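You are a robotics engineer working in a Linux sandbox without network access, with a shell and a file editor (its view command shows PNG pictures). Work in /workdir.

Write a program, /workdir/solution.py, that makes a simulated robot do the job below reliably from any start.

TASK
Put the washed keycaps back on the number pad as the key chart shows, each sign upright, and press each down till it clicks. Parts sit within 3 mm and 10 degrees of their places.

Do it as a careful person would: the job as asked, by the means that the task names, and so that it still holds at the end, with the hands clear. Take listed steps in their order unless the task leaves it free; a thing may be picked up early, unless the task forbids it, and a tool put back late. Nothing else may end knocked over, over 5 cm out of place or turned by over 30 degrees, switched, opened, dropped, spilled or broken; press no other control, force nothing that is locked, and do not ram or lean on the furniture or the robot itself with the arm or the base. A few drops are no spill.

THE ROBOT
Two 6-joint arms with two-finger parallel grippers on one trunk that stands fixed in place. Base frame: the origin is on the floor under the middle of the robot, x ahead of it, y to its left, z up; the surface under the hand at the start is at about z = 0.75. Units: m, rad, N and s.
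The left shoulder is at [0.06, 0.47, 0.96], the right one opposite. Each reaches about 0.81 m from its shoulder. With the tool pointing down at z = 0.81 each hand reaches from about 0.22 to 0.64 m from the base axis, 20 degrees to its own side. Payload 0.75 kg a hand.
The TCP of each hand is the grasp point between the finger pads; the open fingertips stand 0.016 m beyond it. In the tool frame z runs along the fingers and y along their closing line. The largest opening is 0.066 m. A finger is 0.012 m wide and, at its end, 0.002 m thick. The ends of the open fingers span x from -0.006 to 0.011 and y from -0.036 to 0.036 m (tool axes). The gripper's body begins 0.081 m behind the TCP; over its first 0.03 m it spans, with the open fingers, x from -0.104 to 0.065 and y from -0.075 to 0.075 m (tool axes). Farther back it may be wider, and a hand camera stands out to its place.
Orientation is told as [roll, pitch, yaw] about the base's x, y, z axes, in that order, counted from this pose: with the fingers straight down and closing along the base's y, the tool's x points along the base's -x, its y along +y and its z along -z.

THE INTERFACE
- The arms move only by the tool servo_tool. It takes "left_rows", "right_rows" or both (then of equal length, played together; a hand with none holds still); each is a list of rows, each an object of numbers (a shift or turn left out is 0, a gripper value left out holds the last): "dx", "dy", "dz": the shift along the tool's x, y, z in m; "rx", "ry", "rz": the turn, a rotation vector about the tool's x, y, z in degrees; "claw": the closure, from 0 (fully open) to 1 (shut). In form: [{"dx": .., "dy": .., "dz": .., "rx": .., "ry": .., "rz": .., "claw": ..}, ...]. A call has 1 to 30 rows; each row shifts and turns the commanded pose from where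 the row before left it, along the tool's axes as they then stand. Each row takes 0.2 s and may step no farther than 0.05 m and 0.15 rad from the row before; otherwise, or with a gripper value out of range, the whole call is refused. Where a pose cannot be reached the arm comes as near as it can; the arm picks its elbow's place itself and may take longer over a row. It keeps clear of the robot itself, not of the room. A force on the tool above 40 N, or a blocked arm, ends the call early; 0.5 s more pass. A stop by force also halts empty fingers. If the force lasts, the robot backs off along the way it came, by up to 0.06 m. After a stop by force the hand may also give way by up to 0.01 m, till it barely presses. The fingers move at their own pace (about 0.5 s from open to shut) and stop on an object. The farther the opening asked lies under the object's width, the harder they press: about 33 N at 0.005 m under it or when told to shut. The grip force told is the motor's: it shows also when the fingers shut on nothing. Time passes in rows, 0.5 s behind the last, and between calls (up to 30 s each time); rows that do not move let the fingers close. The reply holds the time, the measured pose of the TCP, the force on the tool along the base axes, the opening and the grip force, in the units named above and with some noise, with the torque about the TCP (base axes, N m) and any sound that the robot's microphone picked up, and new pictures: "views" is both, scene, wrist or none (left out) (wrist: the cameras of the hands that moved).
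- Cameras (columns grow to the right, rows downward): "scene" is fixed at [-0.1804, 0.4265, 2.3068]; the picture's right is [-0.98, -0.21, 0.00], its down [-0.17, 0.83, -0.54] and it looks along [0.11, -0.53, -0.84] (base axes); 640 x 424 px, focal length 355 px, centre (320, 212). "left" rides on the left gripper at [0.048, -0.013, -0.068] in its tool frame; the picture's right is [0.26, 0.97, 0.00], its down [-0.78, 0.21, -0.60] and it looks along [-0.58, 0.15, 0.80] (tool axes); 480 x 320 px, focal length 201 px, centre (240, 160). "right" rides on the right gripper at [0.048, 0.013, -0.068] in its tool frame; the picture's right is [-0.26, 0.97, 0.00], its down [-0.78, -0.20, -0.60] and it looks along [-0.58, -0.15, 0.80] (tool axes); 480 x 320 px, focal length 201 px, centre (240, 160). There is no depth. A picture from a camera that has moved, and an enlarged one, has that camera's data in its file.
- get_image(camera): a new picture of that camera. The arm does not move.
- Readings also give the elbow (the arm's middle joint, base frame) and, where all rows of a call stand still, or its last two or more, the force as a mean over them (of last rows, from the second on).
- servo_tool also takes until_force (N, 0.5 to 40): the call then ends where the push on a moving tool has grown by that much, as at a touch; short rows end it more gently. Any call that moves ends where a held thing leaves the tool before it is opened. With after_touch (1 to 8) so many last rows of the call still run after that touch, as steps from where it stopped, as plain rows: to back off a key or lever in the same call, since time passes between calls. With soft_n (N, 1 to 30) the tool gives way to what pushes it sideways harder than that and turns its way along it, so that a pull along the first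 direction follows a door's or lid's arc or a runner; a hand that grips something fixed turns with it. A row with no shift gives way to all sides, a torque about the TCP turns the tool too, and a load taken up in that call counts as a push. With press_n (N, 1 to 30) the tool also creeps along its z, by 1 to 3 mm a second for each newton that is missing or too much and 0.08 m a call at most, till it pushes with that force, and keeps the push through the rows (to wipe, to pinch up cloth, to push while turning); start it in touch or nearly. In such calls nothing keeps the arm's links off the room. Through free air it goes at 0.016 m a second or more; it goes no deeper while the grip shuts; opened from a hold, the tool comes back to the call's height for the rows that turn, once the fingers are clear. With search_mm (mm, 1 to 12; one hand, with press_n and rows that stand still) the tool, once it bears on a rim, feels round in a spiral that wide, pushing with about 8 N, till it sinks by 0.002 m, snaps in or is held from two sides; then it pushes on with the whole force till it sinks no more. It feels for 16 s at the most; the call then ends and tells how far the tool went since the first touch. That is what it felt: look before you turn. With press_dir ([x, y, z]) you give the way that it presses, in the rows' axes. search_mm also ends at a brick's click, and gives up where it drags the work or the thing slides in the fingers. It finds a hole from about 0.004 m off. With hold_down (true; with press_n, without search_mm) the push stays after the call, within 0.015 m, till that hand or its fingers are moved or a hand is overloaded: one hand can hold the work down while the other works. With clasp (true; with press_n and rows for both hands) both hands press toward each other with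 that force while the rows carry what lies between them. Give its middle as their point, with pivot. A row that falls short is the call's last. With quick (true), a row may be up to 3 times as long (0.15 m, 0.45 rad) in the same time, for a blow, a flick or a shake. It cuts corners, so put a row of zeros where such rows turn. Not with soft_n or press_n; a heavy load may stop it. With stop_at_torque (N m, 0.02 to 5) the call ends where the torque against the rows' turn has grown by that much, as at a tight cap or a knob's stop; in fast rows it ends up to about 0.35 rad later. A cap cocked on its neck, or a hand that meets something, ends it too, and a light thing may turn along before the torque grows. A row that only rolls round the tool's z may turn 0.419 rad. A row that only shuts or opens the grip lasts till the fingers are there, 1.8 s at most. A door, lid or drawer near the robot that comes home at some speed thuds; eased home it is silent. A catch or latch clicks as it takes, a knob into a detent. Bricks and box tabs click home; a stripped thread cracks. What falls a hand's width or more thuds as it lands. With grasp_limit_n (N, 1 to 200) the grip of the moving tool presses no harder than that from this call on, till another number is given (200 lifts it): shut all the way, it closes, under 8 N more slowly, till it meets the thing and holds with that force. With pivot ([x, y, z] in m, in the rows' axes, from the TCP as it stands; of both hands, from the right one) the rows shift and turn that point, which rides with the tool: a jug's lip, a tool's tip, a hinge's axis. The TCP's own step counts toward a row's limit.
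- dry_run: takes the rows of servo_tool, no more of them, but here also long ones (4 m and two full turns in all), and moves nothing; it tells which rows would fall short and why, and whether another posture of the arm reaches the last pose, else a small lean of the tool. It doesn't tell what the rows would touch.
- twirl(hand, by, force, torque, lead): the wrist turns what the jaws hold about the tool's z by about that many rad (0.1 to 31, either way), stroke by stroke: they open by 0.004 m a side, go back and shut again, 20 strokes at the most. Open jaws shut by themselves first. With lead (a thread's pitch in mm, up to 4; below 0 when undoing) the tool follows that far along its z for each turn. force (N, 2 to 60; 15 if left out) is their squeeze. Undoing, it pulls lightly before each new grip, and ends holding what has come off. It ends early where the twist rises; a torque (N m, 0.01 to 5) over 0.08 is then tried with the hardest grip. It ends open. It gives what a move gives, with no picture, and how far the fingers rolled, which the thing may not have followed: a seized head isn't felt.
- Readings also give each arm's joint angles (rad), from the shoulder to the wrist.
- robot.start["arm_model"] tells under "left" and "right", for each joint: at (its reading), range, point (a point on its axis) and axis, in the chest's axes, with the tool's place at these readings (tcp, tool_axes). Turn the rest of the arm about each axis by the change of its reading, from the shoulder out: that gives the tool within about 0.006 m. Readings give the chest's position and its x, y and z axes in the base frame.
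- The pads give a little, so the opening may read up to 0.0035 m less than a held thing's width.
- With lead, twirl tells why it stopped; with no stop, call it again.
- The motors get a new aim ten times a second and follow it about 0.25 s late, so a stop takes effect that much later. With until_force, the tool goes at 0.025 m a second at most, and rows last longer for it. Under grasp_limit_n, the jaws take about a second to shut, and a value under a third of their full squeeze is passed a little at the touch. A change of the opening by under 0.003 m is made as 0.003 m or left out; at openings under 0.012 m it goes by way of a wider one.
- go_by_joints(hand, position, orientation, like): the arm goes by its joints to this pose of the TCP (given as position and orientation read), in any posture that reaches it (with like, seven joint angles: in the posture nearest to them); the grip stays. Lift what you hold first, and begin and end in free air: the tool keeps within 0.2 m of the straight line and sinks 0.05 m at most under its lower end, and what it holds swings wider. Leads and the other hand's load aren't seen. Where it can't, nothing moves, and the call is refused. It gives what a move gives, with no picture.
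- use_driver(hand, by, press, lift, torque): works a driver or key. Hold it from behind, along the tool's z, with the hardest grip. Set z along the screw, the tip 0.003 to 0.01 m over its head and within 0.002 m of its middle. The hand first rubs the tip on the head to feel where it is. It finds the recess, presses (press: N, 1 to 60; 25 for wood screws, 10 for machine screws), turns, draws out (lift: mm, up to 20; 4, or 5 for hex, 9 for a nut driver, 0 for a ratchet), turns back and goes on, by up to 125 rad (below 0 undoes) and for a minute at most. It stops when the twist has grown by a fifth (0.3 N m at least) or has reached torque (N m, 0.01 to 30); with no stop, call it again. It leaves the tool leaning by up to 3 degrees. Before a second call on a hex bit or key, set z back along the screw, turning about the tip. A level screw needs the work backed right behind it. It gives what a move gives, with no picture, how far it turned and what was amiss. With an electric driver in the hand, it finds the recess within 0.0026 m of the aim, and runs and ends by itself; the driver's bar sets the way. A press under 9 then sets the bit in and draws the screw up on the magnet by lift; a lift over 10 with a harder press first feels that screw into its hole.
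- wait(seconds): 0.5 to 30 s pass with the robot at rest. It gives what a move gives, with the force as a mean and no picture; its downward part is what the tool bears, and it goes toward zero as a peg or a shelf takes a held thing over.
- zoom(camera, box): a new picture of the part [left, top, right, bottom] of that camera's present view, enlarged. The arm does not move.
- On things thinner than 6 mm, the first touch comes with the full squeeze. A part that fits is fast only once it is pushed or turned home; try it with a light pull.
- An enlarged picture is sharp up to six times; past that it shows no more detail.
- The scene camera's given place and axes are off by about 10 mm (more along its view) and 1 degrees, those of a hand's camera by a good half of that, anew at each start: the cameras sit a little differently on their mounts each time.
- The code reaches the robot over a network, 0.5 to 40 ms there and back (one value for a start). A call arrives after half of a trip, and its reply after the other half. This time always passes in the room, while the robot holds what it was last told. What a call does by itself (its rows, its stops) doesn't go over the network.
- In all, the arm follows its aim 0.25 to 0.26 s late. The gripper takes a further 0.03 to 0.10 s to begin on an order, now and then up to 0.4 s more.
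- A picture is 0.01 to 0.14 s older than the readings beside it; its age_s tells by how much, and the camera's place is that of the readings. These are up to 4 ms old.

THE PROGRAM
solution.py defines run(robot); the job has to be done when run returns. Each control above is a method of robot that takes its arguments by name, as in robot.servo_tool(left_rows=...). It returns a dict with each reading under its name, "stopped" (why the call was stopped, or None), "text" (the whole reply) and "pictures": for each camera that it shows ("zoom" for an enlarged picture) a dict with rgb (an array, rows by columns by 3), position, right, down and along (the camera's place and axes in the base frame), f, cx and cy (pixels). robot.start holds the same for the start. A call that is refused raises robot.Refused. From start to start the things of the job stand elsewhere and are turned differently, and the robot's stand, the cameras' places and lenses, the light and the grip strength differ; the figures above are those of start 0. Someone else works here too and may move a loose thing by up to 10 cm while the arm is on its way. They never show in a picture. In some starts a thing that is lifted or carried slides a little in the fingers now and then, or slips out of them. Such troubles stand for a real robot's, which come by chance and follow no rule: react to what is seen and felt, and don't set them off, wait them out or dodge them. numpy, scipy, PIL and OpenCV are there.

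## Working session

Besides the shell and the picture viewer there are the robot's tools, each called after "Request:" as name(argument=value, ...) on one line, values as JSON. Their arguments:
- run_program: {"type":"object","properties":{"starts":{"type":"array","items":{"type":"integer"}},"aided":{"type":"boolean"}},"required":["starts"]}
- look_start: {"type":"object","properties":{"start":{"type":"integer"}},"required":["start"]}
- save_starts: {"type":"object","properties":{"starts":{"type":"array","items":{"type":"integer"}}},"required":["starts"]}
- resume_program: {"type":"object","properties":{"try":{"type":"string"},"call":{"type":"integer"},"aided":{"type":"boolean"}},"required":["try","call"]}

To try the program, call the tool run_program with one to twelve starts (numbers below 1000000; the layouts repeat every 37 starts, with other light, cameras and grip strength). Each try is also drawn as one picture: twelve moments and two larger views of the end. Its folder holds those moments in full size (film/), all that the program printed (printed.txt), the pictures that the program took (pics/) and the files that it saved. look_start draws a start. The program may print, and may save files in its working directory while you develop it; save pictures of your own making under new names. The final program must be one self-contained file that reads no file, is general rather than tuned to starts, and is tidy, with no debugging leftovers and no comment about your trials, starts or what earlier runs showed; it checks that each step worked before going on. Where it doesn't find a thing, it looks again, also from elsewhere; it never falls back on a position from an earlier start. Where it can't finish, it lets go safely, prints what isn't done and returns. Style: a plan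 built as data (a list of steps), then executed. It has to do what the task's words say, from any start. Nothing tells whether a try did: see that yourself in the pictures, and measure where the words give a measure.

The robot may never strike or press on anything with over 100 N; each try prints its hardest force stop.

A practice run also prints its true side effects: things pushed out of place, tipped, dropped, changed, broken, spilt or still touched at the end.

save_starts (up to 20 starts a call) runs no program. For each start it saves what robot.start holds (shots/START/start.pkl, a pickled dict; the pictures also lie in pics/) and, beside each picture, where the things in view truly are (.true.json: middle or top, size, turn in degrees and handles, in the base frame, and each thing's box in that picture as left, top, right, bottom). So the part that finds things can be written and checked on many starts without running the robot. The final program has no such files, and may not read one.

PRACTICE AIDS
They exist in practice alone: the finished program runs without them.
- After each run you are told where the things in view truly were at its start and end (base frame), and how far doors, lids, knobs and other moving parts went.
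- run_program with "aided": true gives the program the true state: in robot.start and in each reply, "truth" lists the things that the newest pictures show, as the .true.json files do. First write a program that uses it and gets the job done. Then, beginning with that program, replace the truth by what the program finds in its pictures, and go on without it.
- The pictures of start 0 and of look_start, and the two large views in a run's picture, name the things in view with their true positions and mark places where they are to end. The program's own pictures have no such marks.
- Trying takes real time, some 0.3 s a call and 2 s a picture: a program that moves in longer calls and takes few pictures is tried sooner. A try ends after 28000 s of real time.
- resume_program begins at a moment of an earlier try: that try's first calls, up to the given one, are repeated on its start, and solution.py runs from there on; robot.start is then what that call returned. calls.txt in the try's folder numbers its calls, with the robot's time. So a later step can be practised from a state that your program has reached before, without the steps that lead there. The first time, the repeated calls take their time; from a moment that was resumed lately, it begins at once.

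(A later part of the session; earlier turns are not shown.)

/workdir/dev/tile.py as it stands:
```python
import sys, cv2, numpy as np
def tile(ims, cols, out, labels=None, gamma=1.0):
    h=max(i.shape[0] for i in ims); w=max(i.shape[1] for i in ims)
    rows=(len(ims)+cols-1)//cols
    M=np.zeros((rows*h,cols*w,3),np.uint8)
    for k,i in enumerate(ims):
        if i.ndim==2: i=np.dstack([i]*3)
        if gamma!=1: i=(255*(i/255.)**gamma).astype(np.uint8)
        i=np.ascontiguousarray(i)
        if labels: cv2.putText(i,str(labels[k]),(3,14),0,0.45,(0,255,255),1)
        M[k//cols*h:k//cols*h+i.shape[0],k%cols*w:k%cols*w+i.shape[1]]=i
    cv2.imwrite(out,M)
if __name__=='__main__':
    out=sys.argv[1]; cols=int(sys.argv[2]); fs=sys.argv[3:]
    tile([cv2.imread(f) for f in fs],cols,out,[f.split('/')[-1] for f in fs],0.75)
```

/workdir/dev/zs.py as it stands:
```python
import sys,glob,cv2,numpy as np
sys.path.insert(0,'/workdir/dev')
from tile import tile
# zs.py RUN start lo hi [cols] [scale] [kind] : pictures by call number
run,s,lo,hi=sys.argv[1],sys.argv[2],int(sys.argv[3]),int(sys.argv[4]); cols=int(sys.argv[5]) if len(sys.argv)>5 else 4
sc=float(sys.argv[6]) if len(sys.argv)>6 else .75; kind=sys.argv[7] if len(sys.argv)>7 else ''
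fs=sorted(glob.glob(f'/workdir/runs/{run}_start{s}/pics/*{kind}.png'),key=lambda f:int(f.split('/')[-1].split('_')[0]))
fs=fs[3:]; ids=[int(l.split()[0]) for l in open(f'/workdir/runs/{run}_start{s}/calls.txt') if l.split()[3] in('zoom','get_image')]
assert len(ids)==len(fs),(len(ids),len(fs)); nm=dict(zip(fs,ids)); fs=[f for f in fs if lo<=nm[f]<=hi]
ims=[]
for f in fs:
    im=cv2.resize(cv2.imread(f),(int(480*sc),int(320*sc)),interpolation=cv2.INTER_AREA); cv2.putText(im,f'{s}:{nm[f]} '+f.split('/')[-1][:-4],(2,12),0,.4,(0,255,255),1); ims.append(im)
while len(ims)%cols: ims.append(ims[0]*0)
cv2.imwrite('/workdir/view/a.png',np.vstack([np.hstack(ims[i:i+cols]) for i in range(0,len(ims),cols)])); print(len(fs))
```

View /workdir/view/a.png

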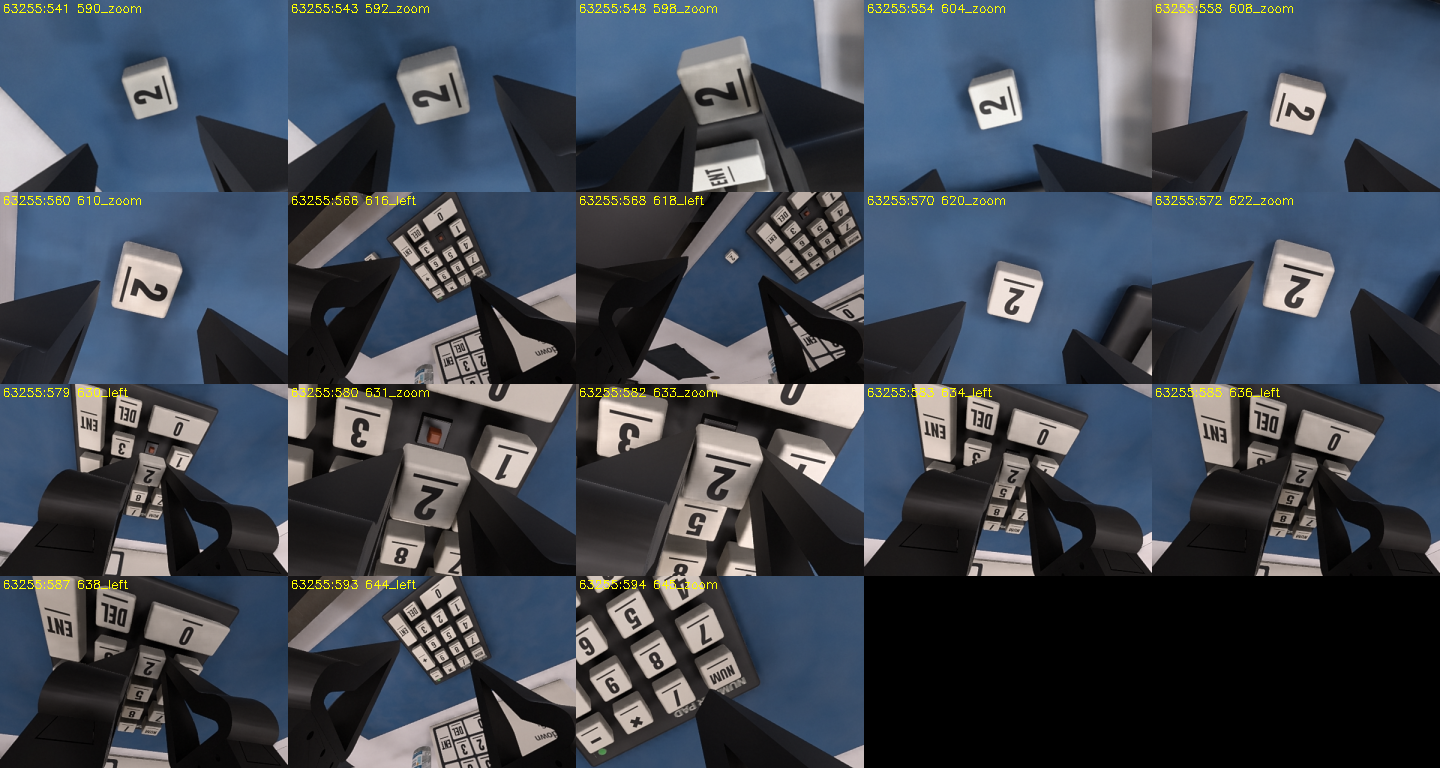

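```bash
cd /workdir && grep -n "class Arm" -A 330 solution.py | sed -n 1,345p
```

```text
703:class Arm:
704-    """One arm with its hand camera. Poses are where the hand truly is, as far as the camera has shown it."""
705-
706-    def __init__(self, robot, side):
707-        self.robot, self.side = robot, side
708-        self.inward = 1 if side == "right" else -1  # the sense of y toward the other arm
709-        self.bias = np.zeros(6)  # the true joint angles less the read ones
710-        self.lag = LAG.copy()
711-        self.heard = []
712-        self.holds, self.hold, self.held = None, None, None  # a cap's sign, the grip on it and its pose in the hand
713-        self.take(robot.start)
714-        self.aim, self.adrift = self.read_pose, False
715-        self.drawn_mount = inverse(self.read_pose) @ self.camera_pose(robot.start["pictures"][side])
716-        self.mount, self.shifts = self.drawn_mount, []
717-
718-    @staticmethod
719-    def camera_pose(data):
720-        axes = np.array([data["right"], data["down"], data["along"]]).T
721-        return frame(data["position"], Rotation.from_matrix(axes).as_matrix())
722-
723-    def take(self, reply):
724-        self.reply = reply
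725-        rotation = Rotation.from_euler("xyz", reply[f"{self.side}_orientation"]).as_matrix() @ TOOL_DOWN
726-        self.read_pose = frame(reply[f"{self.side}_position"], rotation)
727-        self.read_joints = joints_for(self.side, self.read_pose)
728-        self.opening = reply[f"{self.side}_gripper_width"]
729-        self.load = reply[f"{self.side}_ft_force"][2]
730-        self.heard += re.findall(r"click|pop", str(reply.get("heard", "")).replace("snap", "click"))
731-
732-    @property
733-    def pose(self):
734-        return tool_pose(self.side, self.read_joints + self.bias)
735-
736-    @property
737-    def last_sound(self):
738-        return self.heard[-1] if self.heard else None
739-
740-    def lag_at(self, pose):
741-        return self.lag + LAG_GROWTH * (length(wrist_of(self.side, pose)[:2]) - 0.4)
742-
743-    def picture_from(self, data):
744-        self.read_pose = self.camera_pose(data) @ inverse(self.drawn_mount)
745-        self.read_joints = joints_for(self.side, self.read_pose)
746-        picture = Picture(data, self.pose @ self.mount)
747-        picture.joints = self.read_joints
748-        return picture
749-
750-    def look(self, point=None, zoom=1):
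751-        """A new picture: the whole view, or the part around a point, enlarged."""
752-        if point is None:
753-            return self.picture_from(self.robot.get_image(camera=self.side)["pictures"][self.side])
754-        whole = Picture(self.robot.start["pictures"][self.side], self.pose @ self.mount)
755-        half = np.round(whole.size / zoom / 2)
756-        middle = np.clip(np.round(whole.project(point)), half, whole.size - half)
757-        box = [int(edge) for edge in (*(middle - half), *(middle + half))]
758-        return self.picture_from(self.robot.zoom(camera=self.side, box=box)["pictures"]["zoom"])
759-
760-    def view_of(self, point, distance, swing=0.0, least_slope=15 * DEG):
761-        """A pose within easy reach from which the camera sees the point just ahead of the fingertips."""
762-        away, eye = point - SHOULDER[self.side], self.mount[:3, 3]
763-        sight = np.array([16 * MM, 0, FINGERTIP]) - eye
764-        for slope in np.arange(least_slope, 76 * DEG, 5 * DEG):
765-            rotation = (about_z(math.atan2(away[1], away[0]) + swing * self.inward) @ TOOL_DOWN
766-                        @ about_y(math.atan2(-sight[0], sight[2]) - slope))
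767-            pose = frame(point - rotation @ (eye + sight * distance / length(sight)), rotation)
768-            if stretch(self.side, pose) < EASY_STRETCH - 0.02:
769-                break
770-        return pose
771-
772-    def servo(self, rows):
773-        self.take(self.robot.servo_tool(**{f"{self.side}_rows": rows}))
774-        if self.reply["stopped"] or "short by" in self.reply["text"]:
775-            self.aim, self.adrift = self.read_pose, True
776-            raise Setback(f"the {self.side} arm did not get through ({self.reply['stopped'] or 'out of reach'})")
777-
778-    def play(self, aims, opening=None):
779-        """Lead the motors' aim through these joint angles."""
780-        rows, poses, pose = [], [], self.aim
781-        for joints in aims:
782-            goal = tool_pose(self.side, joints)
783-            shift, spin = goal[:3, 3] - pose[:3, 3], turn_of(pose[:3, :3].T @ goal[:3, :3])
784-            count = max(1, math.ceil(length(shift) / 0.048), math.ceil(length(spin) / 0.145))
785-            for _ in range(count):
786-                step = np.concatenate([pose[:3, :3].T @ shift, spin]) / count
787-                values = (*step[:3], *np.degrees(step[3:]))
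788-                rows.append(dict(zip(("dx", "dy", "dz", "rx", "ry", "rz"), map(float, values))))
789-                pose = pose @ nudge(step)
790-                poses.append(pose)
791-        if opening is not None:
792-            rows[0]["claw"] = float(1 - opening / FULL_OPENING)
793-        for first in range(0, len(rows), 30):
794-            self.aim = poses[first:first + 30][-1]
795-            self.servo(rows[first:first + 30])
796-
797-    def move(self, goal, stride=0.03, opening=None, touching=False):
798-        """Move straight to a pose, aiming each joint beyond its place by what friction will hold it back."""
799-        start, first = self.pose, self.read_joints
800-        last = joints_for(self.side, goal) - self.bias
801-        count = max(1, math.ceil(length(goal[:3, 3] - start[:3, 3]) / stride),
802-                    math.ceil(np.abs(last - first).max() / 0.12))
803-        slack = first - joints_for(self.side, self.aim)
804-        lag, way, anchor, aims = self.lag_at(goal), np.zeros(6), first, []
805-        for share in np.arange(1, count + 1) / count:
806-            joints = first + share * (last - first)
807-            straight = frame(start[:3, 3] + share * (goal[:3, 3] - start[:3, 3]),
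808-                             tool_pose(self.side, joints + self.bias)[:3, :3])
809-            if stretch(self.side, straight) < 0.6:
810-                joints = joints + wrap(joints_for(self.side, straight) - self.bias - joints)
811-            turning = np.abs(joints - anchor) > 0.0012
812-            way = np.where(turning, np.sign(joints - anchor), way)
813-            anchor = np.where(turning, joints, anchor)
814-            slack = np.where(way > 0, lag[0], np.where(way < 0, lag[1], slack))
815-            aims += [joints - slack] if aims else [first - slack, joints - slack]
816-        self.play(aims + aims[-1:], opening)
817-        found = np.clip(self.read_joints - aims[-1], -0.06, 0.06)
818-        for row, sense in enumerate((1, -1)):
819-            turned = (way == sense) & (sense * (self.read_joints - first) > 0.004) & (not touching)
820-            self.lag[row] += 0.2 * turned * (found - lag[row])
821-
822-    def rise(self):
823-        if self.pose[2, 3] < TRAVEL_Z - 10 * MM:
824-            self.move(raised(self.pose, TRAVEL_Z - self.pose[2, 3]), stride=0.015)
825-
826-    def travel(self, goal, opening=None):
827-        """Go to a pose by a way that passes over everything on the board."""
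828-        self.rise()
829-        if goal[2, 3] < TRAVEL_Z - 10 * MM:
830-            self.move(raised(goal, TRAVEL_Z - goal[2, 3]), opening=opening)
831-        self.move(goal, opening=opening)
832-
833-    def park(self):
834-        place = frame((0.3, -0.37 * self.inward, 0.94), TOOL_DOWN)
835-        if length(self.pose[:3, 3] - place[:3, 3]) > 0.04:
836-            self.travel(place)
837-
838-    def push(self, force):
839-        """Add to the push straight down, by the torque of the shoulder and the elbow alone."""
840-        joints = joints_for(self.side, self.aim)
841-        reach = length((self.read_pose[:3, 3] - SHOULDER[self.side])[:2])
842-        levers = np.array([reach, reach - UPPER_ARM * math.sin(self.read_joints[1] + ELBOW_BEND)])
843-        step = np.array([0, *(force * levers / STIFFNESS), 0, 0, 0])
844-        self.play([joints + step / 2, joints + step])
845-
846-    def relax(self):
847-        """Stay in place without pushing or pulling."""
848-        self.play([self.read_joints - self.lag_at(self.pose).mean(axis=0)])
849-
850-    def grip(self, opening):
851-        self.servo([{"claw": float(1 - opening / FULL_OPENING)}])
852-
853-    def release(self, opening):
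854-        self.relax()
855-        self.grip(opening)
856-        self.holds = None
857-        self.rise()
858-
859-    def regain_aim(self):
860-        """In free air, give the motors a known aim again after a move that was cut short."""
861-        if self.adrift:
862-            goal = raised(self.read_pose, 10 * MM)
863-            self.take(self.robot.go_by_joints(hand=self.side, position=goal[:3, 3].tolist(),
864-                                              orientation=self.reply[f"{self.side}_orientation"]))
865-            self.aim, self.adrift = goal, False
866-
867-    def learn_mount(self, picture):
868-        """Set the camera's place on the hand from where its pictures show the open fingertips."""
869-        picture.pose = self.drawn_mount
870-        shift = fingertip_shift(picture, self.opening)
871-        if shift is not None:
872-            self.shifts.append(shift)
873-            self.mount = frame(-np.median(self.shifts, axis=0)) @ self.drawn_mount
874-        picture.pose = self.pose @ self.mount
875-
876-
877-def learn_bias(sights):
878-    """Set the joints' bias so that all sights (arm, picture, pad) show one pad, level on the board.
879-
880-    Gives the pad's pose, or None if the sights don't agree.
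881-    """
882-    arms = list(dict.fromkeys(arm for arm, _, _ in sights))
883-    x, y, _ = sights[0][2][:3, 3]
884-    slack = np.array([2 * MM, 2 * MM, MM, 0.3 * DEG, 0.3 * DEG, 0.5 * DEG])
885-
886-    def errors(values):
887-        biases = dict(zip(arms, values[3:].reshape(-1, 6)))
888-        pad = level(values[0], values[1], PAD_Z, values[2])
889-        gaps = [inverse(pad) @ tool_pose(arm.side, picture.joints + biases[arm]) @ arm.mount
890-                @ inverse(picture.pose) @ seen for arm, picture, seen in sights]
891-        return np.concatenate([values[3:] / (2 * DEG)] + [step_of(gap) / slack for gap in gaps])
892-
893-    first = np.concatenate([(x, y, yaw_of(sights[0][2]))] + [arm.bias for arm in arms])
894-    values = least_squares(errors, first, loss="soft_l1", f_scale=2, x_scale=0.01).x
895-    if np.abs(errors(values)).max() > 6:
896-        return None
897-    for arm, bias in zip(arms, values[3:].reshape(-1, 6)):
898-        arm.bias = bias
899-    return level(values[0], values[1], PAD_Z, values[2])
900-
901-
902-# ---------------------------------------------------------------- what lies where, and how to get at it
903-
904-def grip_on(quarter, tilt=0.0):
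905-    """The tool's pose in the frame of a thing's top: turned by quarters, and leaning about its closing line."""
906-    rotation = about_z(quarter * math.pi / 2) @ TOOL_DOWN @ about_y(-tilt)
907-    return frame((0, 0, 4 * MM - GRIP_DEPTH), rotation) @ frame((0, 0, 4 * MM - FINGERTIP))
908-
909-
910-# The grips with their costs: upright, leaning toward the camera, and leaning away from it.
911-GRIPS = [((tilt / 22) ** 2 + 4 * (tilt < 0), grip_on(quarter, tilt * DEG))
912-         for tilt in (0, 10, 18, 25, 31, 37, 43, -12, -22) for quarter in range(4)]
913-# The ways to roll a fallen cap: how the hand leans as it takes the cap, and as it lets go.
914-ROLLS = [(grip_on(2, 40 * DEG), grip_on(2, -28 * DEG)), (grip_on(0, -28 * DEG), grip_on(0, 40 * DEG))]
915-
916-
917-def width_in(sign, grip):
918-    return float(2 * half_size(sign) @ np.abs(grip[:2, 1]))
919-
920-
921-def opening_for(sign, grip, play):
922-    return min(width_in(sign, grip) + 2 * play, FULL_OPENING)
923-
924-
925-def outside(points, pose, half):
926-    """How far points lie outside a rectangle as seen from above; below zero inside it."""
927-    beyond = np.abs(carry(inverse(pose), points)[..., :2]) - half
928-    return np.linalg.norm(np.maximum(beyond, 0), axis=-1) + np.minimum(beyond.max(axis=-1), 0)
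929-
930-
931-def room_at(points, rectangles):
932-    return np.min([outside(points, *rectangle) for rectangle in rectangles], axis=0)
933-
934-
935-def outline_of(half):
936-    return np.array([[a * half[0], b * half[1], 0] for a in (-1, 0, 1) for b in (-1, 0, 1)])
937-
938-
939-def body_of(pad):
940-    return flat(pad) @ frame(PAD_MIDDLE), PAD_HALF
941-
942-
943-def between(start, goal, share):
944-    spin = wrap(yaw_of(goal) - yaw_of(start))
945-    return level(*(start[:3, 3] + share * (goal[:3, 3] - start[:3, 3])), yaw_of(start) + share * spin)
946-
947-
948-def swept_by(start, goal):
949-    """The rectangles that the pad covers on its way."""
950-    return [body_of(between(start, goal, share)) for share in np.linspace(0, 1, 9)]
951-
952-
953-def excess(value, unit):
954-    return (np.maximum(value, 0) / unit) ** 2
955-
956-
957-def stack_of(spots, yaw):
958-    poses = np.tile(level(0, 0, 0, yaw), (len(spots), 1, 1))
959-    poses[:, :3, 3] = spots
960-    return poses
961-
962-
963-def upright_stretch(side, points):
964-    """The arm's stretch when it grips at these points from straight above."""
965-    return np.linalg.norm(points + UP * (HAND + FINGERTIP - GRIP_DEPTH) - SHOULDER[side], axis=-1)
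966-
967-
968-class Desk:
969-    """What is known of the things, and the choices that follow from it."""
970-
971-    def __init__(self):
972-        self.pad = self.home = None  # the pad's pose now and at first
973-        self.chart, self.chart_face = None, None  # the sign of each cell, and the chart's pose
974-        self.board = None  # its pose and half size
975-        self.caps = {}  # the pose of each loose cap
976-        self.seated = {}  # the sign on each filled cell
977-        self.clicked = set()
978-        self.failed = collections.Counter()  # how often each grip has not worked on a cap or a cell
979-
980-    def missing(self):
981-        return [sign for sign in self.chart if sign not in self.caps and sign not in self.seated.values()]
982-
983-    def fallen(self):
984-        return [name for name in FALLEN if name in self.caps]
985-
986-    def on_pad(self, pose):
987-        return outside(pose[:3, 3], *body_of(self.pad)) < 0
988-
989-    def loose_caps(self):
990-        return [(pose, sign) for sign, pose in self.caps.items()]
991-
992-    def seated_caps(self, pad):
993-        return [(seat_of(pad, cell), sign) for cell, sign in self.seated.items()]
994-
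995-    def others(self, sign):
996-        """The tops of the pad and of the other loose caps, as rectangles."""
997-        caps = [(flat(pose), half_size(other)) for pose, other in self.loose_caps() if other != sign]
998-        return caps + [body_of(self.pad)]
999-
1000-    def note_fallen(self, picture, guess):
1001-        """Note a missing cap if the picture shows one lying on its side or on its sign near the guess."""
1002-        names = {FALLEN[sign in LONG_CAPS] for sign in self.missing()}
1003-        floors = BOARD_Z + MM * np.array([0, 13, 19, 25, 34] if self.on_pad(guess) else [0])
1004-        known = self.loose_caps() + self.seated_caps(fit_pad(picture, self.pad, self.seated, shift_slack=8 * MM)[0])
1005-        found = names and find_fallen(picture, guess, names, floors, known)
1006-        if found:
1007-            self.caps[found[0]] = found[1]
1008-
1009-    def top_of(self, pad, cell):
1010-        """The pose of the top of a cell's cap, or else of its stem."""
1011-        return seat_of(pad, cell) if cell in self.seated else pad @ frame(STEMS[cell] + UP * STEM_TOP)
1012-
1013-    def strain(self, side, pose, margin=0.0):
1014-        """How hard a pose is for an arm: zero if easy, infinite if out of reach or too near the stand or the chart."""
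1015-        hand = carry(pose, HAND_CORNERS)
1016-        x, y, z = np.moveaxis(hand, -1, 0)
1017-        stand = np.minimum(np.where(z < STAND_TOP, x - STAND_EDGE, 1),
1018-                           np.hypot(x - SHOULDER[side][0], y - SHOULDER[side][1]) - COLUMN_RADIUS)
1019-        along, _, before = np.moveaxis(carry(inverse(self.chart_face), hand), -1, 0)
1020-        beside = np.maximum(CHART_EDGES[0] - along.max(axis=-1), along.min(axis=-1) - CHART_EDGES[1])
1021-        to_stand, to_chart = stand.min(axis=-1) - margin, np.maximum(before.min(axis=-1), beside) - margin
1022-        *_, sway, bend, roll = np.abs(joints_for(side, pose))
1023-        reach, roll = stretch(side, pose) + margin, roll + 20 * margin
1024-        cost = (excess(reach - 0.53, 0.03) + excess(30 * MM - np.minimum(to_stand, to_chart), 11 * MM)
1025-                + 0.05 * roll + excess(roll - 2.6, 0.2) + excess(sway - 1.1, 0.1) + excess(bend - 2, 0.04))
1026-        barred = (reach > FULL_STRETCH) | (to_stand < -12 * MM) | (to_chart < -3 * MM) | (roll > 2.97)
1027-        return np.where(barred, np.inf, cost)
1028-
1029-    def finger_room(self, sign, grip):
1030-        """How much room the fingers have at best as they go down around a cap, and their opening for that."""
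1031-        cap, tops, choices = flat(self.caps[sign]), self.others(sign), []
1032-        if self.on_pad(cap):
1033-            tops += [(self.top_of(self.pad, cell), STEM_WIDTH / 2) for cell in range(len(CELLS))]
```

```bash
cd /workdir; cat > dev/seq.py <<'E'
import glob,sys
for s in sys.argv[2:]:
    d=f'/workdir/runs/{sys.argv[1]}_start{s}'
    fs=sorted(glob.glob(d+'/pics/*.png'),key=lambda f:int(f.split('/')[-1].split('_')[0]))[3:]
    it=iter(fs); out=s
    for l in open(d+'/calls.txt'):
        p=l.split(); n=int(p[0])
        if p[3] in('zoom','get_image'):
            f=next(it); c='z' if p[3]=='zoom' else ('L' if 'left' in f else 'R')
        else: c='.' if p[3]=='servo_tool' else 'J'
        if n%100==1: out+=f'\n{n:4d} '
        out+=c
    print(out)
E
python3 dev/seq.py 024 190536 659632 124021 137628 451130 462014
```

```text
190536
   1 ..R.R.R.R..L.L.L.L..R..Lzzzzzzzzzzz.Lzzzz..Rzzzz.Rz.Rz.z.z....z.....z.Rzz.R.R...R.R.R....R.z.z....z.
 101 .....z.R.R.Rz.z.z.....Rz.zR.R.R.....z.z....Rz.zR.R.R.....z.z....Rz.zR.R.R.....z.z.....Rz.zR.R.R.....
 201 z.z.....Rz.zR.R.R......z.z....Rz.zR.R.R.....z.z....Rz.zR.R.R.....z.z....Rz.zR.R.R.R.R......z.z....z.
 301 ....z...z.z....Rz.zR.R.R......z.z....z.....z...z.z.....Rz.zR.R.R.......z.z....z.....z...z.z....Rz.zR
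 401 .R.R......z.z....z.....z....z.z....Rz.zR.R.R.......z.z....z.....z...z.z....Rz.zR.R.R......z.z....z..
 501 ...z...z.z....Rz.zR.R.R.......z.z....z.....z....z.z....Rz.zR.R.R......z.z....z.....z...z.z.....Rz.zR
 601 .R.R......z.z.....z.....z...z.z....Rz.zR.R.R.....Rzzzzz.Rz.R.R...R.R.R....R.Rzzzzz.
659632
   1 ..R.R.R.R..L.L.L.L.L.L..R..Lzzzzzzzzz.Lzzzz..Rzzzzzz.R..z.z....z.....z.z.z....z.....z.z.z....z.....z
 101 .z.z....z.....z.z.z....z.....z.Lzzzz.L.L.......R..Lz.z.z....z.....z.Lzz.L.L...L.L.L....L.z.z....Lz.z
 201 L.L.L......z.z....Lz.zL.L.L......z.z....Lz.zL.L.L.....z.z....Lz.zL.L.L.....z.z....Lz.zL.L.L.L......z
 301 .z....Lz.zL.L.L......z.z....Lz.zL.L.L.....z.z....Lz.zL.L.L.L......z.z....Lz.zL.L.L........Lz.L..L...
 401 .....Lz..z.z....z.....z..z.z....Lz.zL.L.L.......z.z....z.....z..z.z....Lz.zL.L.L.......z.z....z.....
 501 z..z.z....Lz.zL.L.L.......z.z.....z.....z..z.z....Lz.zL.L.L.......z.z....z.....z..z.z....Lz.zL.L.L..
 601 .....z.z....z.....z..z.z....Lz.zL.L.L.L.L.......z.z.....z.....z..z.z....Lz.zL.L.L......z.z....z.....
 701 z..z.z....Lz.zL.L.L.....Lzzzzz.L.L...L.L.L.L.L....L..Rzzzz.
124021
   1 ..R.R.R.R..L.L.L.L..R..Lzzzzzzz.Lzzzz..Rzzz.R..z.z....z.....z.z.z....z.....z.Lz.L.L...L.L.L....L.z.z
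 101 .....Lz.zL.L.L.....z.z....Lz.zL.L.L.....z.z....Lz.zL.L.L.L......z.z....Lz.zL.L.L.....z.z....Lz.zL.L.
 201 L.....z.z....Lz.zL.L.L.....z.z....Lz.zL.L.L.....z.z.....z.....z.z.z.....Lz.zL.L.L.L.L.....z.z....Lz.
 301 zL.L.L......z.z....z.....z..z.z....L..Rzz.z.z....z.....z..z.z......Lz.zL.L.L.......z.z....z.....z...
 401 z.z......Lz.zL.L.L......z.z.....z.....z...z.z.....Lz.zL.L.L.L......z.z....z.....z..z.z....Lz.zL.L.L.
 501 .....z.z....z.....z...z.z.....Lz.zL.L.L......z.z....z.....z...z.z....Lz......z.L.Lzz.z.z....Lz.zL.L.
 601 L.L......z.z....z.....z..z.z......Lz.zL.L.L.......z.z.....z.....z..z.z....Lz.zL.L.L.L.....Lzzzzz.L.L
 701 ...L.L.L....L.Lzzzz.
137628
   1 ..R.R.R.R..L.L.L.L..R..Lzzzzzzzzzz.Lzzzz..Rzzzzz.R..z.z....z.....z.z.z....z.....z.z.z....z.....z.z.z
 101 ....z.....z.z.z....z.....z.Lz.L.L...L.L.L.L.L....L.z.z....Lz.zL.L.L......z.z....Lz.zL.L.L......z.z..
 201 ..Lz.zL.L.L.....z.z....Lz.zL.L.L.....z.z....Lz.zL.L.L.....z.z....Lz.zL.L.L.....z.z....z.....z.z.z...
 301 .Lz.zL.L.L......z.z....z.....z.z.z....Lz.zL.L.L.....z.z....Lz.zL.L.L......z.z....z.....z...z.z.....L
 401 z.zL.L.L......z.z....z.....z...z.z....Lz.zL.L.L.......z.z....z.....z..z.z....L.Lzz.z.z....z.....z.z.
 501 z....Lz.zL.L.L.......z.z....z.....z...z.z....Lz.zL.L.L......z.z....z.....z..z.z....Lz.zL.L.L......z.
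 601 z....z.....z...z.z....Lz.zL.L.L......z.z....z.....z...z.z....Lz.zL.L.L......z.z....z.....z...z.z....
 701 Lz.zL.L.L.....Lzzzzz.L.L...L.L.L.L.L....L.Lzzzz.
451130
   1 ..R.R.R.R..L.L.L.L..R..Lzzzzzzz.Lz..Rzzzzzz.R.z.z.....z.....z.z.z....z.....z.z.z....z.....z.Rz.R.R..
 101 .R.R.R.R....R.z.z.....Rz.zR.R.R.....z.z....Rz.zR.R.R.....z.z....Rz.zR.R.R.....z.z....Rz.zR.R.R.....z
 201 .z.....Rz.zR.R.R.....z.z.....Rz.zR.R.R.....z.z....Rz.zR.R.R.....z.z....Rz.zR.R.R......z.z....z.....z
 301 ..z.z....Rz.zR.R.R.......z.z.....z.....z....z.z....Rz.zR.R.R......z.z....z.....z...z.z....Rz.zR.R.R.
 401 R........z.z....z.....z..z.z.....Rz.zR.R.R.......z..R..Lzz.z.z....z.....z...z.z.....Rz.zR.R.R.......
 501 z.z....z.....z...z.z.....Rz.zR.R.R.......z.z....z.....z...z.z.....Rz.zR.R.R......z.z....z.....z...z.
 601 z....Rz.zR.R.R......z.z.....z.....z..z.z....Rz.zR.R.R.....Rzzzz.R.R...R.R.R.R....R.Rzzzz.
462014
   1 ..R.R.R.R..L.L.L.L.L..R..Lzzzzzzzz.Lzzz..Rzzzzz.R.Rz..Lzz.L.L....L.L.L....L.z.z....Lz.zL.L.L.....z.z
 101 ....Lz.zL.L.L.L.....z.z.....Lz.zL.L.L.....z.z....Lz.zL.L.L......z.z....Lz.zL.L.L.L.....z.z....Lz.zL.
 201 L.L.....z.z....Lz.zL.L.L.L.L......z.z....Lz.zL.L.L.L.....z.z....Lz.zL.L.L......z.z....z.....z...z...
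 301 .L.Lzz.z.z.....Lz.zL.L.L.......z.z....z.....z..z.z....Lz.zL.L.L......z.z....z.....z..z.z.....Lz.zL.L
 401 .L.L.L.......z.z....z.....z...z.z....Lz.zL.L.L......z.z.....z.....z..z.z....Lz.zL.L.L......z.z....z.
 501 ....z...z.z....Lz.zL.L.L.......z.z....z.....z...z.z....Lz.zL.L.L......z.z.....z.....z...z.z....Lz.zL
 601 .L.L......Lzzzzz.L.L...L.L.L....L.Lzzzzz.
```

```bash
cd /workdir && python3 dev/zs.py 024 190536 88 114 6 .5 && cp view/a.png view/b1.png; python3 dev/zs.py 024 659632 136 176 6 .5 && cp view/a.png view/b2.png; python3 dev/zs.py 024 124021 324 346 6 .5 && cp view/a.png view/b3.png;  python3 dev/zs.py 024 124021 558 597 6 .5 && cp view/a.png view/b4.png; python3 -c "
import cv2,numpy as np
cv2.imwrite('view/a.png',np.vstack([cv2.imread(f'view/b{i}.png') for i in (1,2,3,4)]))"
```

```text
9
15
9
16
```

View /workdir/view/a.png

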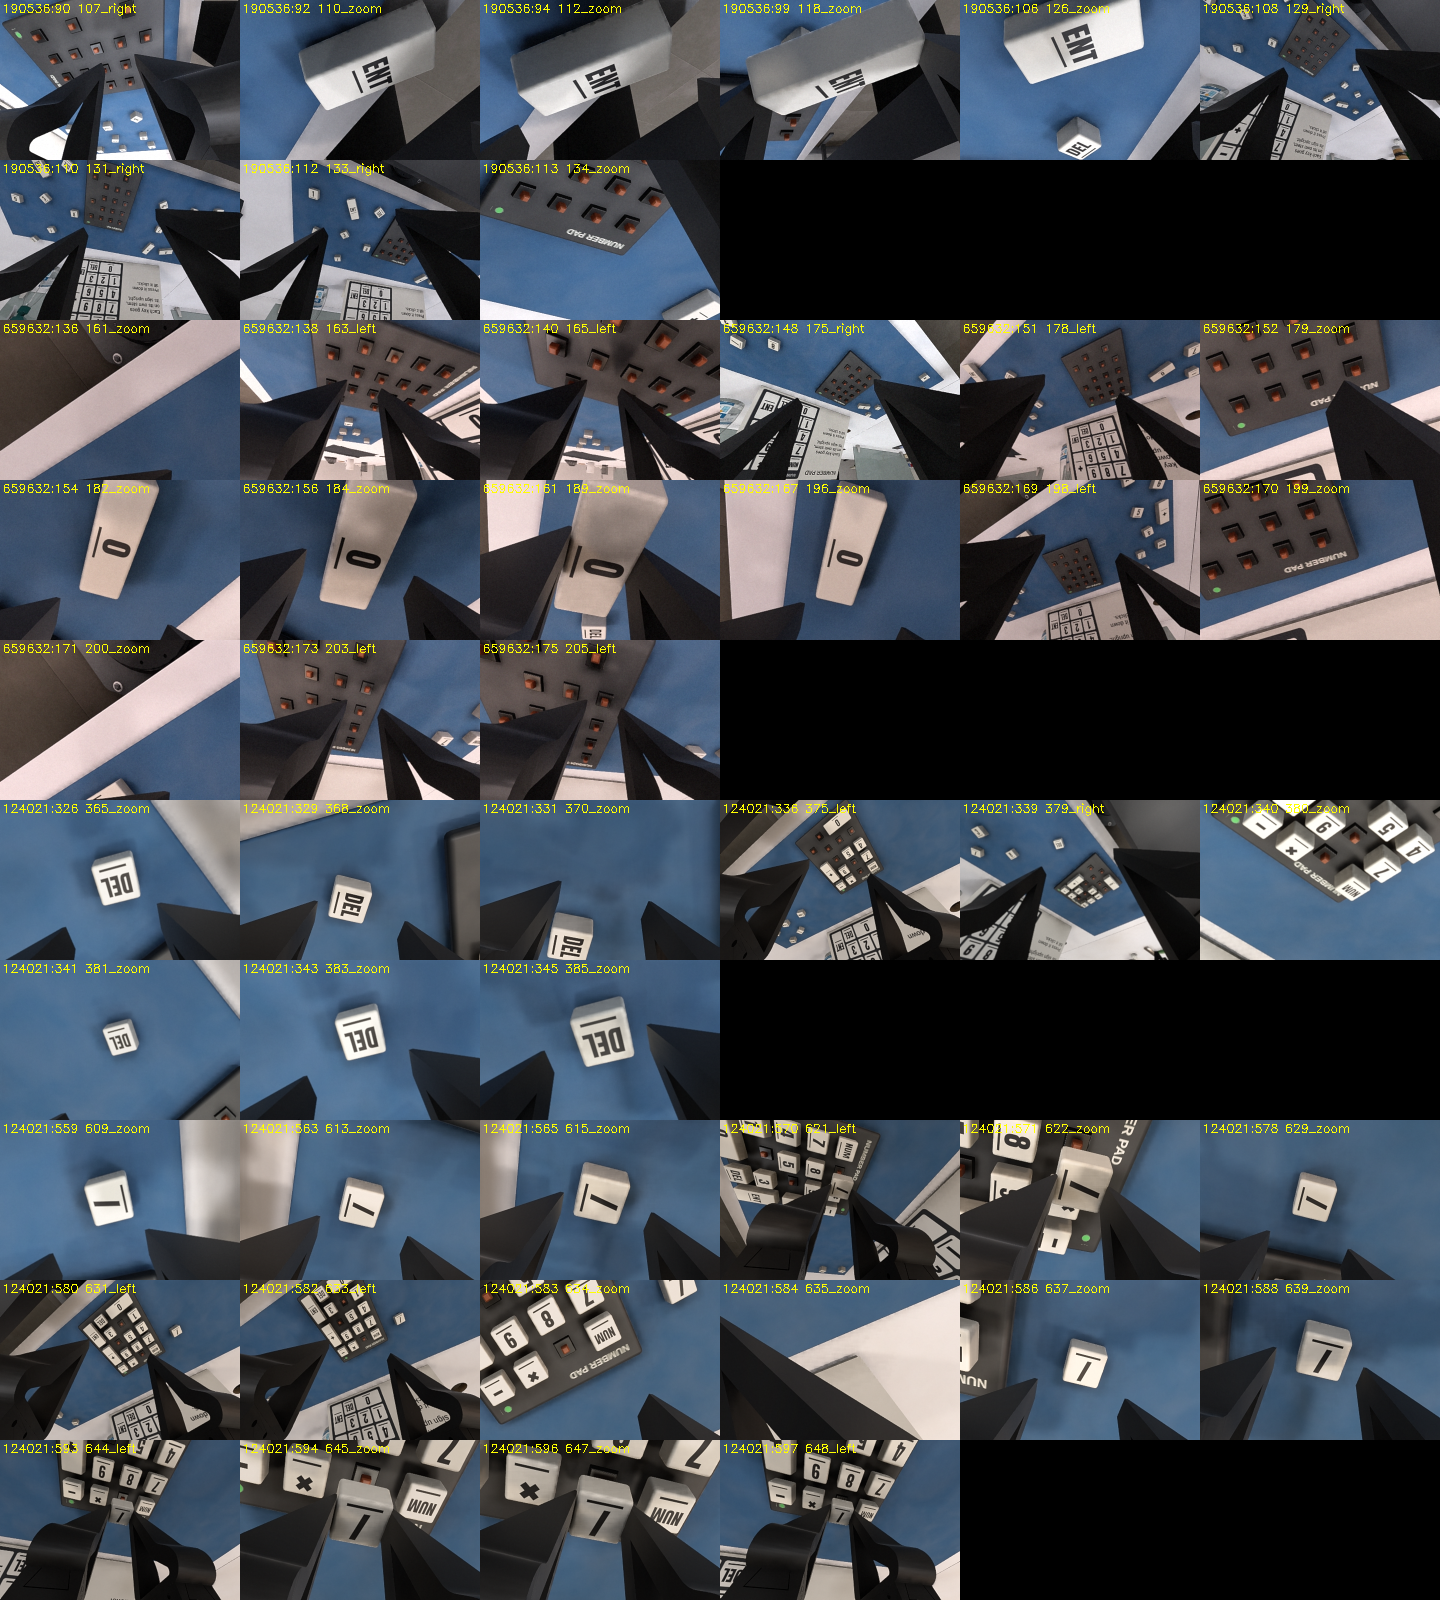

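```bash
cd /workdir && python3 - <<'E'
import random,os
random.seed(2025)
used={int(d.split('start')[1]) for d in os.listdir('runs') if 'start' in d and d.split('start')[1].isdigit()}
out=[]
for lay in (5,9,17,18,19,28,30,31,35,36,4,11):
    while True:
        s=random.randrange(1000,27000)*37+lay
        if s not in used and s<1000000: break
    out.append(s)
print(out)
E
diff solution.py dev/clean_023.py && echo clean; grep -n -i -E "(#|\"\"\").*(trial|\brun [0-9]|start [0-9]|earlier run|debug|truth)" solution.py; grep -n -E "open\(|pickle|imwrite|truth|import " solution.py; sed -n 1,40p solution.py | cut -c1-160
```

```text
[713217, 137242, 820048, 616068, 247105, 678719, 37548, 487136, 492468, 727752, 318278, 116746]
clean
2:import collections
3:import functools
4:import itertools
5:import math
6:import re
8:import cv2
9:import numpy as np
10:from scipy.optimize import least_squares
11:from scipy.spatial.transform import Rotation
"""Put the washed keycaps back on the number pad as the key chart shows."""
import collections
import functools
import itertools
import math
import re

import cv2
import numpy as np
from scipy.optimize import least_squares
from scipy.spatial.transform import Rotation

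MM = 0.001
DEG = math.pi / 180
UP = np.array([0.0, 0.0, 1.0])

# The arms: shoulders, link lengths and the hand's tool frame when it points straight down.
SHOULDER = {"left": np.array([0.06, 0.47, 0.96]), "right": np.array([0.06, -0.47, 0.96])}
UPPER_ARM, ELBOW_BEND = math.hypot(0.05955, 0.3), math.atan2(0.05955, 0.3)
FOREARM, HAND = 0.3, 0.1998
TOOL_DOWN = np.diag([-1.0, 1.0, -1.0])
FINGERTIP = 16 * MM
FULL_OPENING = 66 * MM
EASY_STRETCH, FULL_STRETCH = 0.56, 0.59  # from the shoulder to the wrist
TRAVEL_Z = 0.838
GRIP_DEPTH = 8 * MM  # of the fingertips below the top of what they grip
PICK_PLAY, PAD_PLAY = 8 * MM, 4 * MM  # between an open finger and a loose cap, or a seated one
HAND_CORNERS = MM * np.array([*itertools.product((-104, 65), (-35, 35), (-81, -111)),
                              *itertools.product((-35, 35), (-75, 75), (-81, -111)),
                              *itertools.product((-26, 26), (-59, 59), [-45]),
                              *itertools.product((-6, 11), (-24, 24), [16])])
STAND_EDGE, STAND_TOP, COLUMN_RADIUS = 0.177, 0.85, 0.11  # the slab and the columns that carry the arms
STIFFNESS = np.array([265.0, 227.0])  # of the shoulder and the elbow, in N m per rad
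# Friction leaves each joint this far off its aim after it has turned up, and after it has turned down.
# That holds with the wrist 0.4 m out from the shoulder, and grows by so much for each metre more.
LAG = np.array([[-2, -12, -7, 0, -4, -4], [2, 24, 8, 2, 4, 3]]) / 1000
LAG_GROWTH = np.array([[0, 31, -25, 0, 22, 0], [12, 89, -25, 0, 24, 0]]) / 1000

# The things. A cap's frame lies in the middle of its top, with y toward the top of its sign.
# The pad's frame lies in the middle of its stems, with y toward the top row.
```

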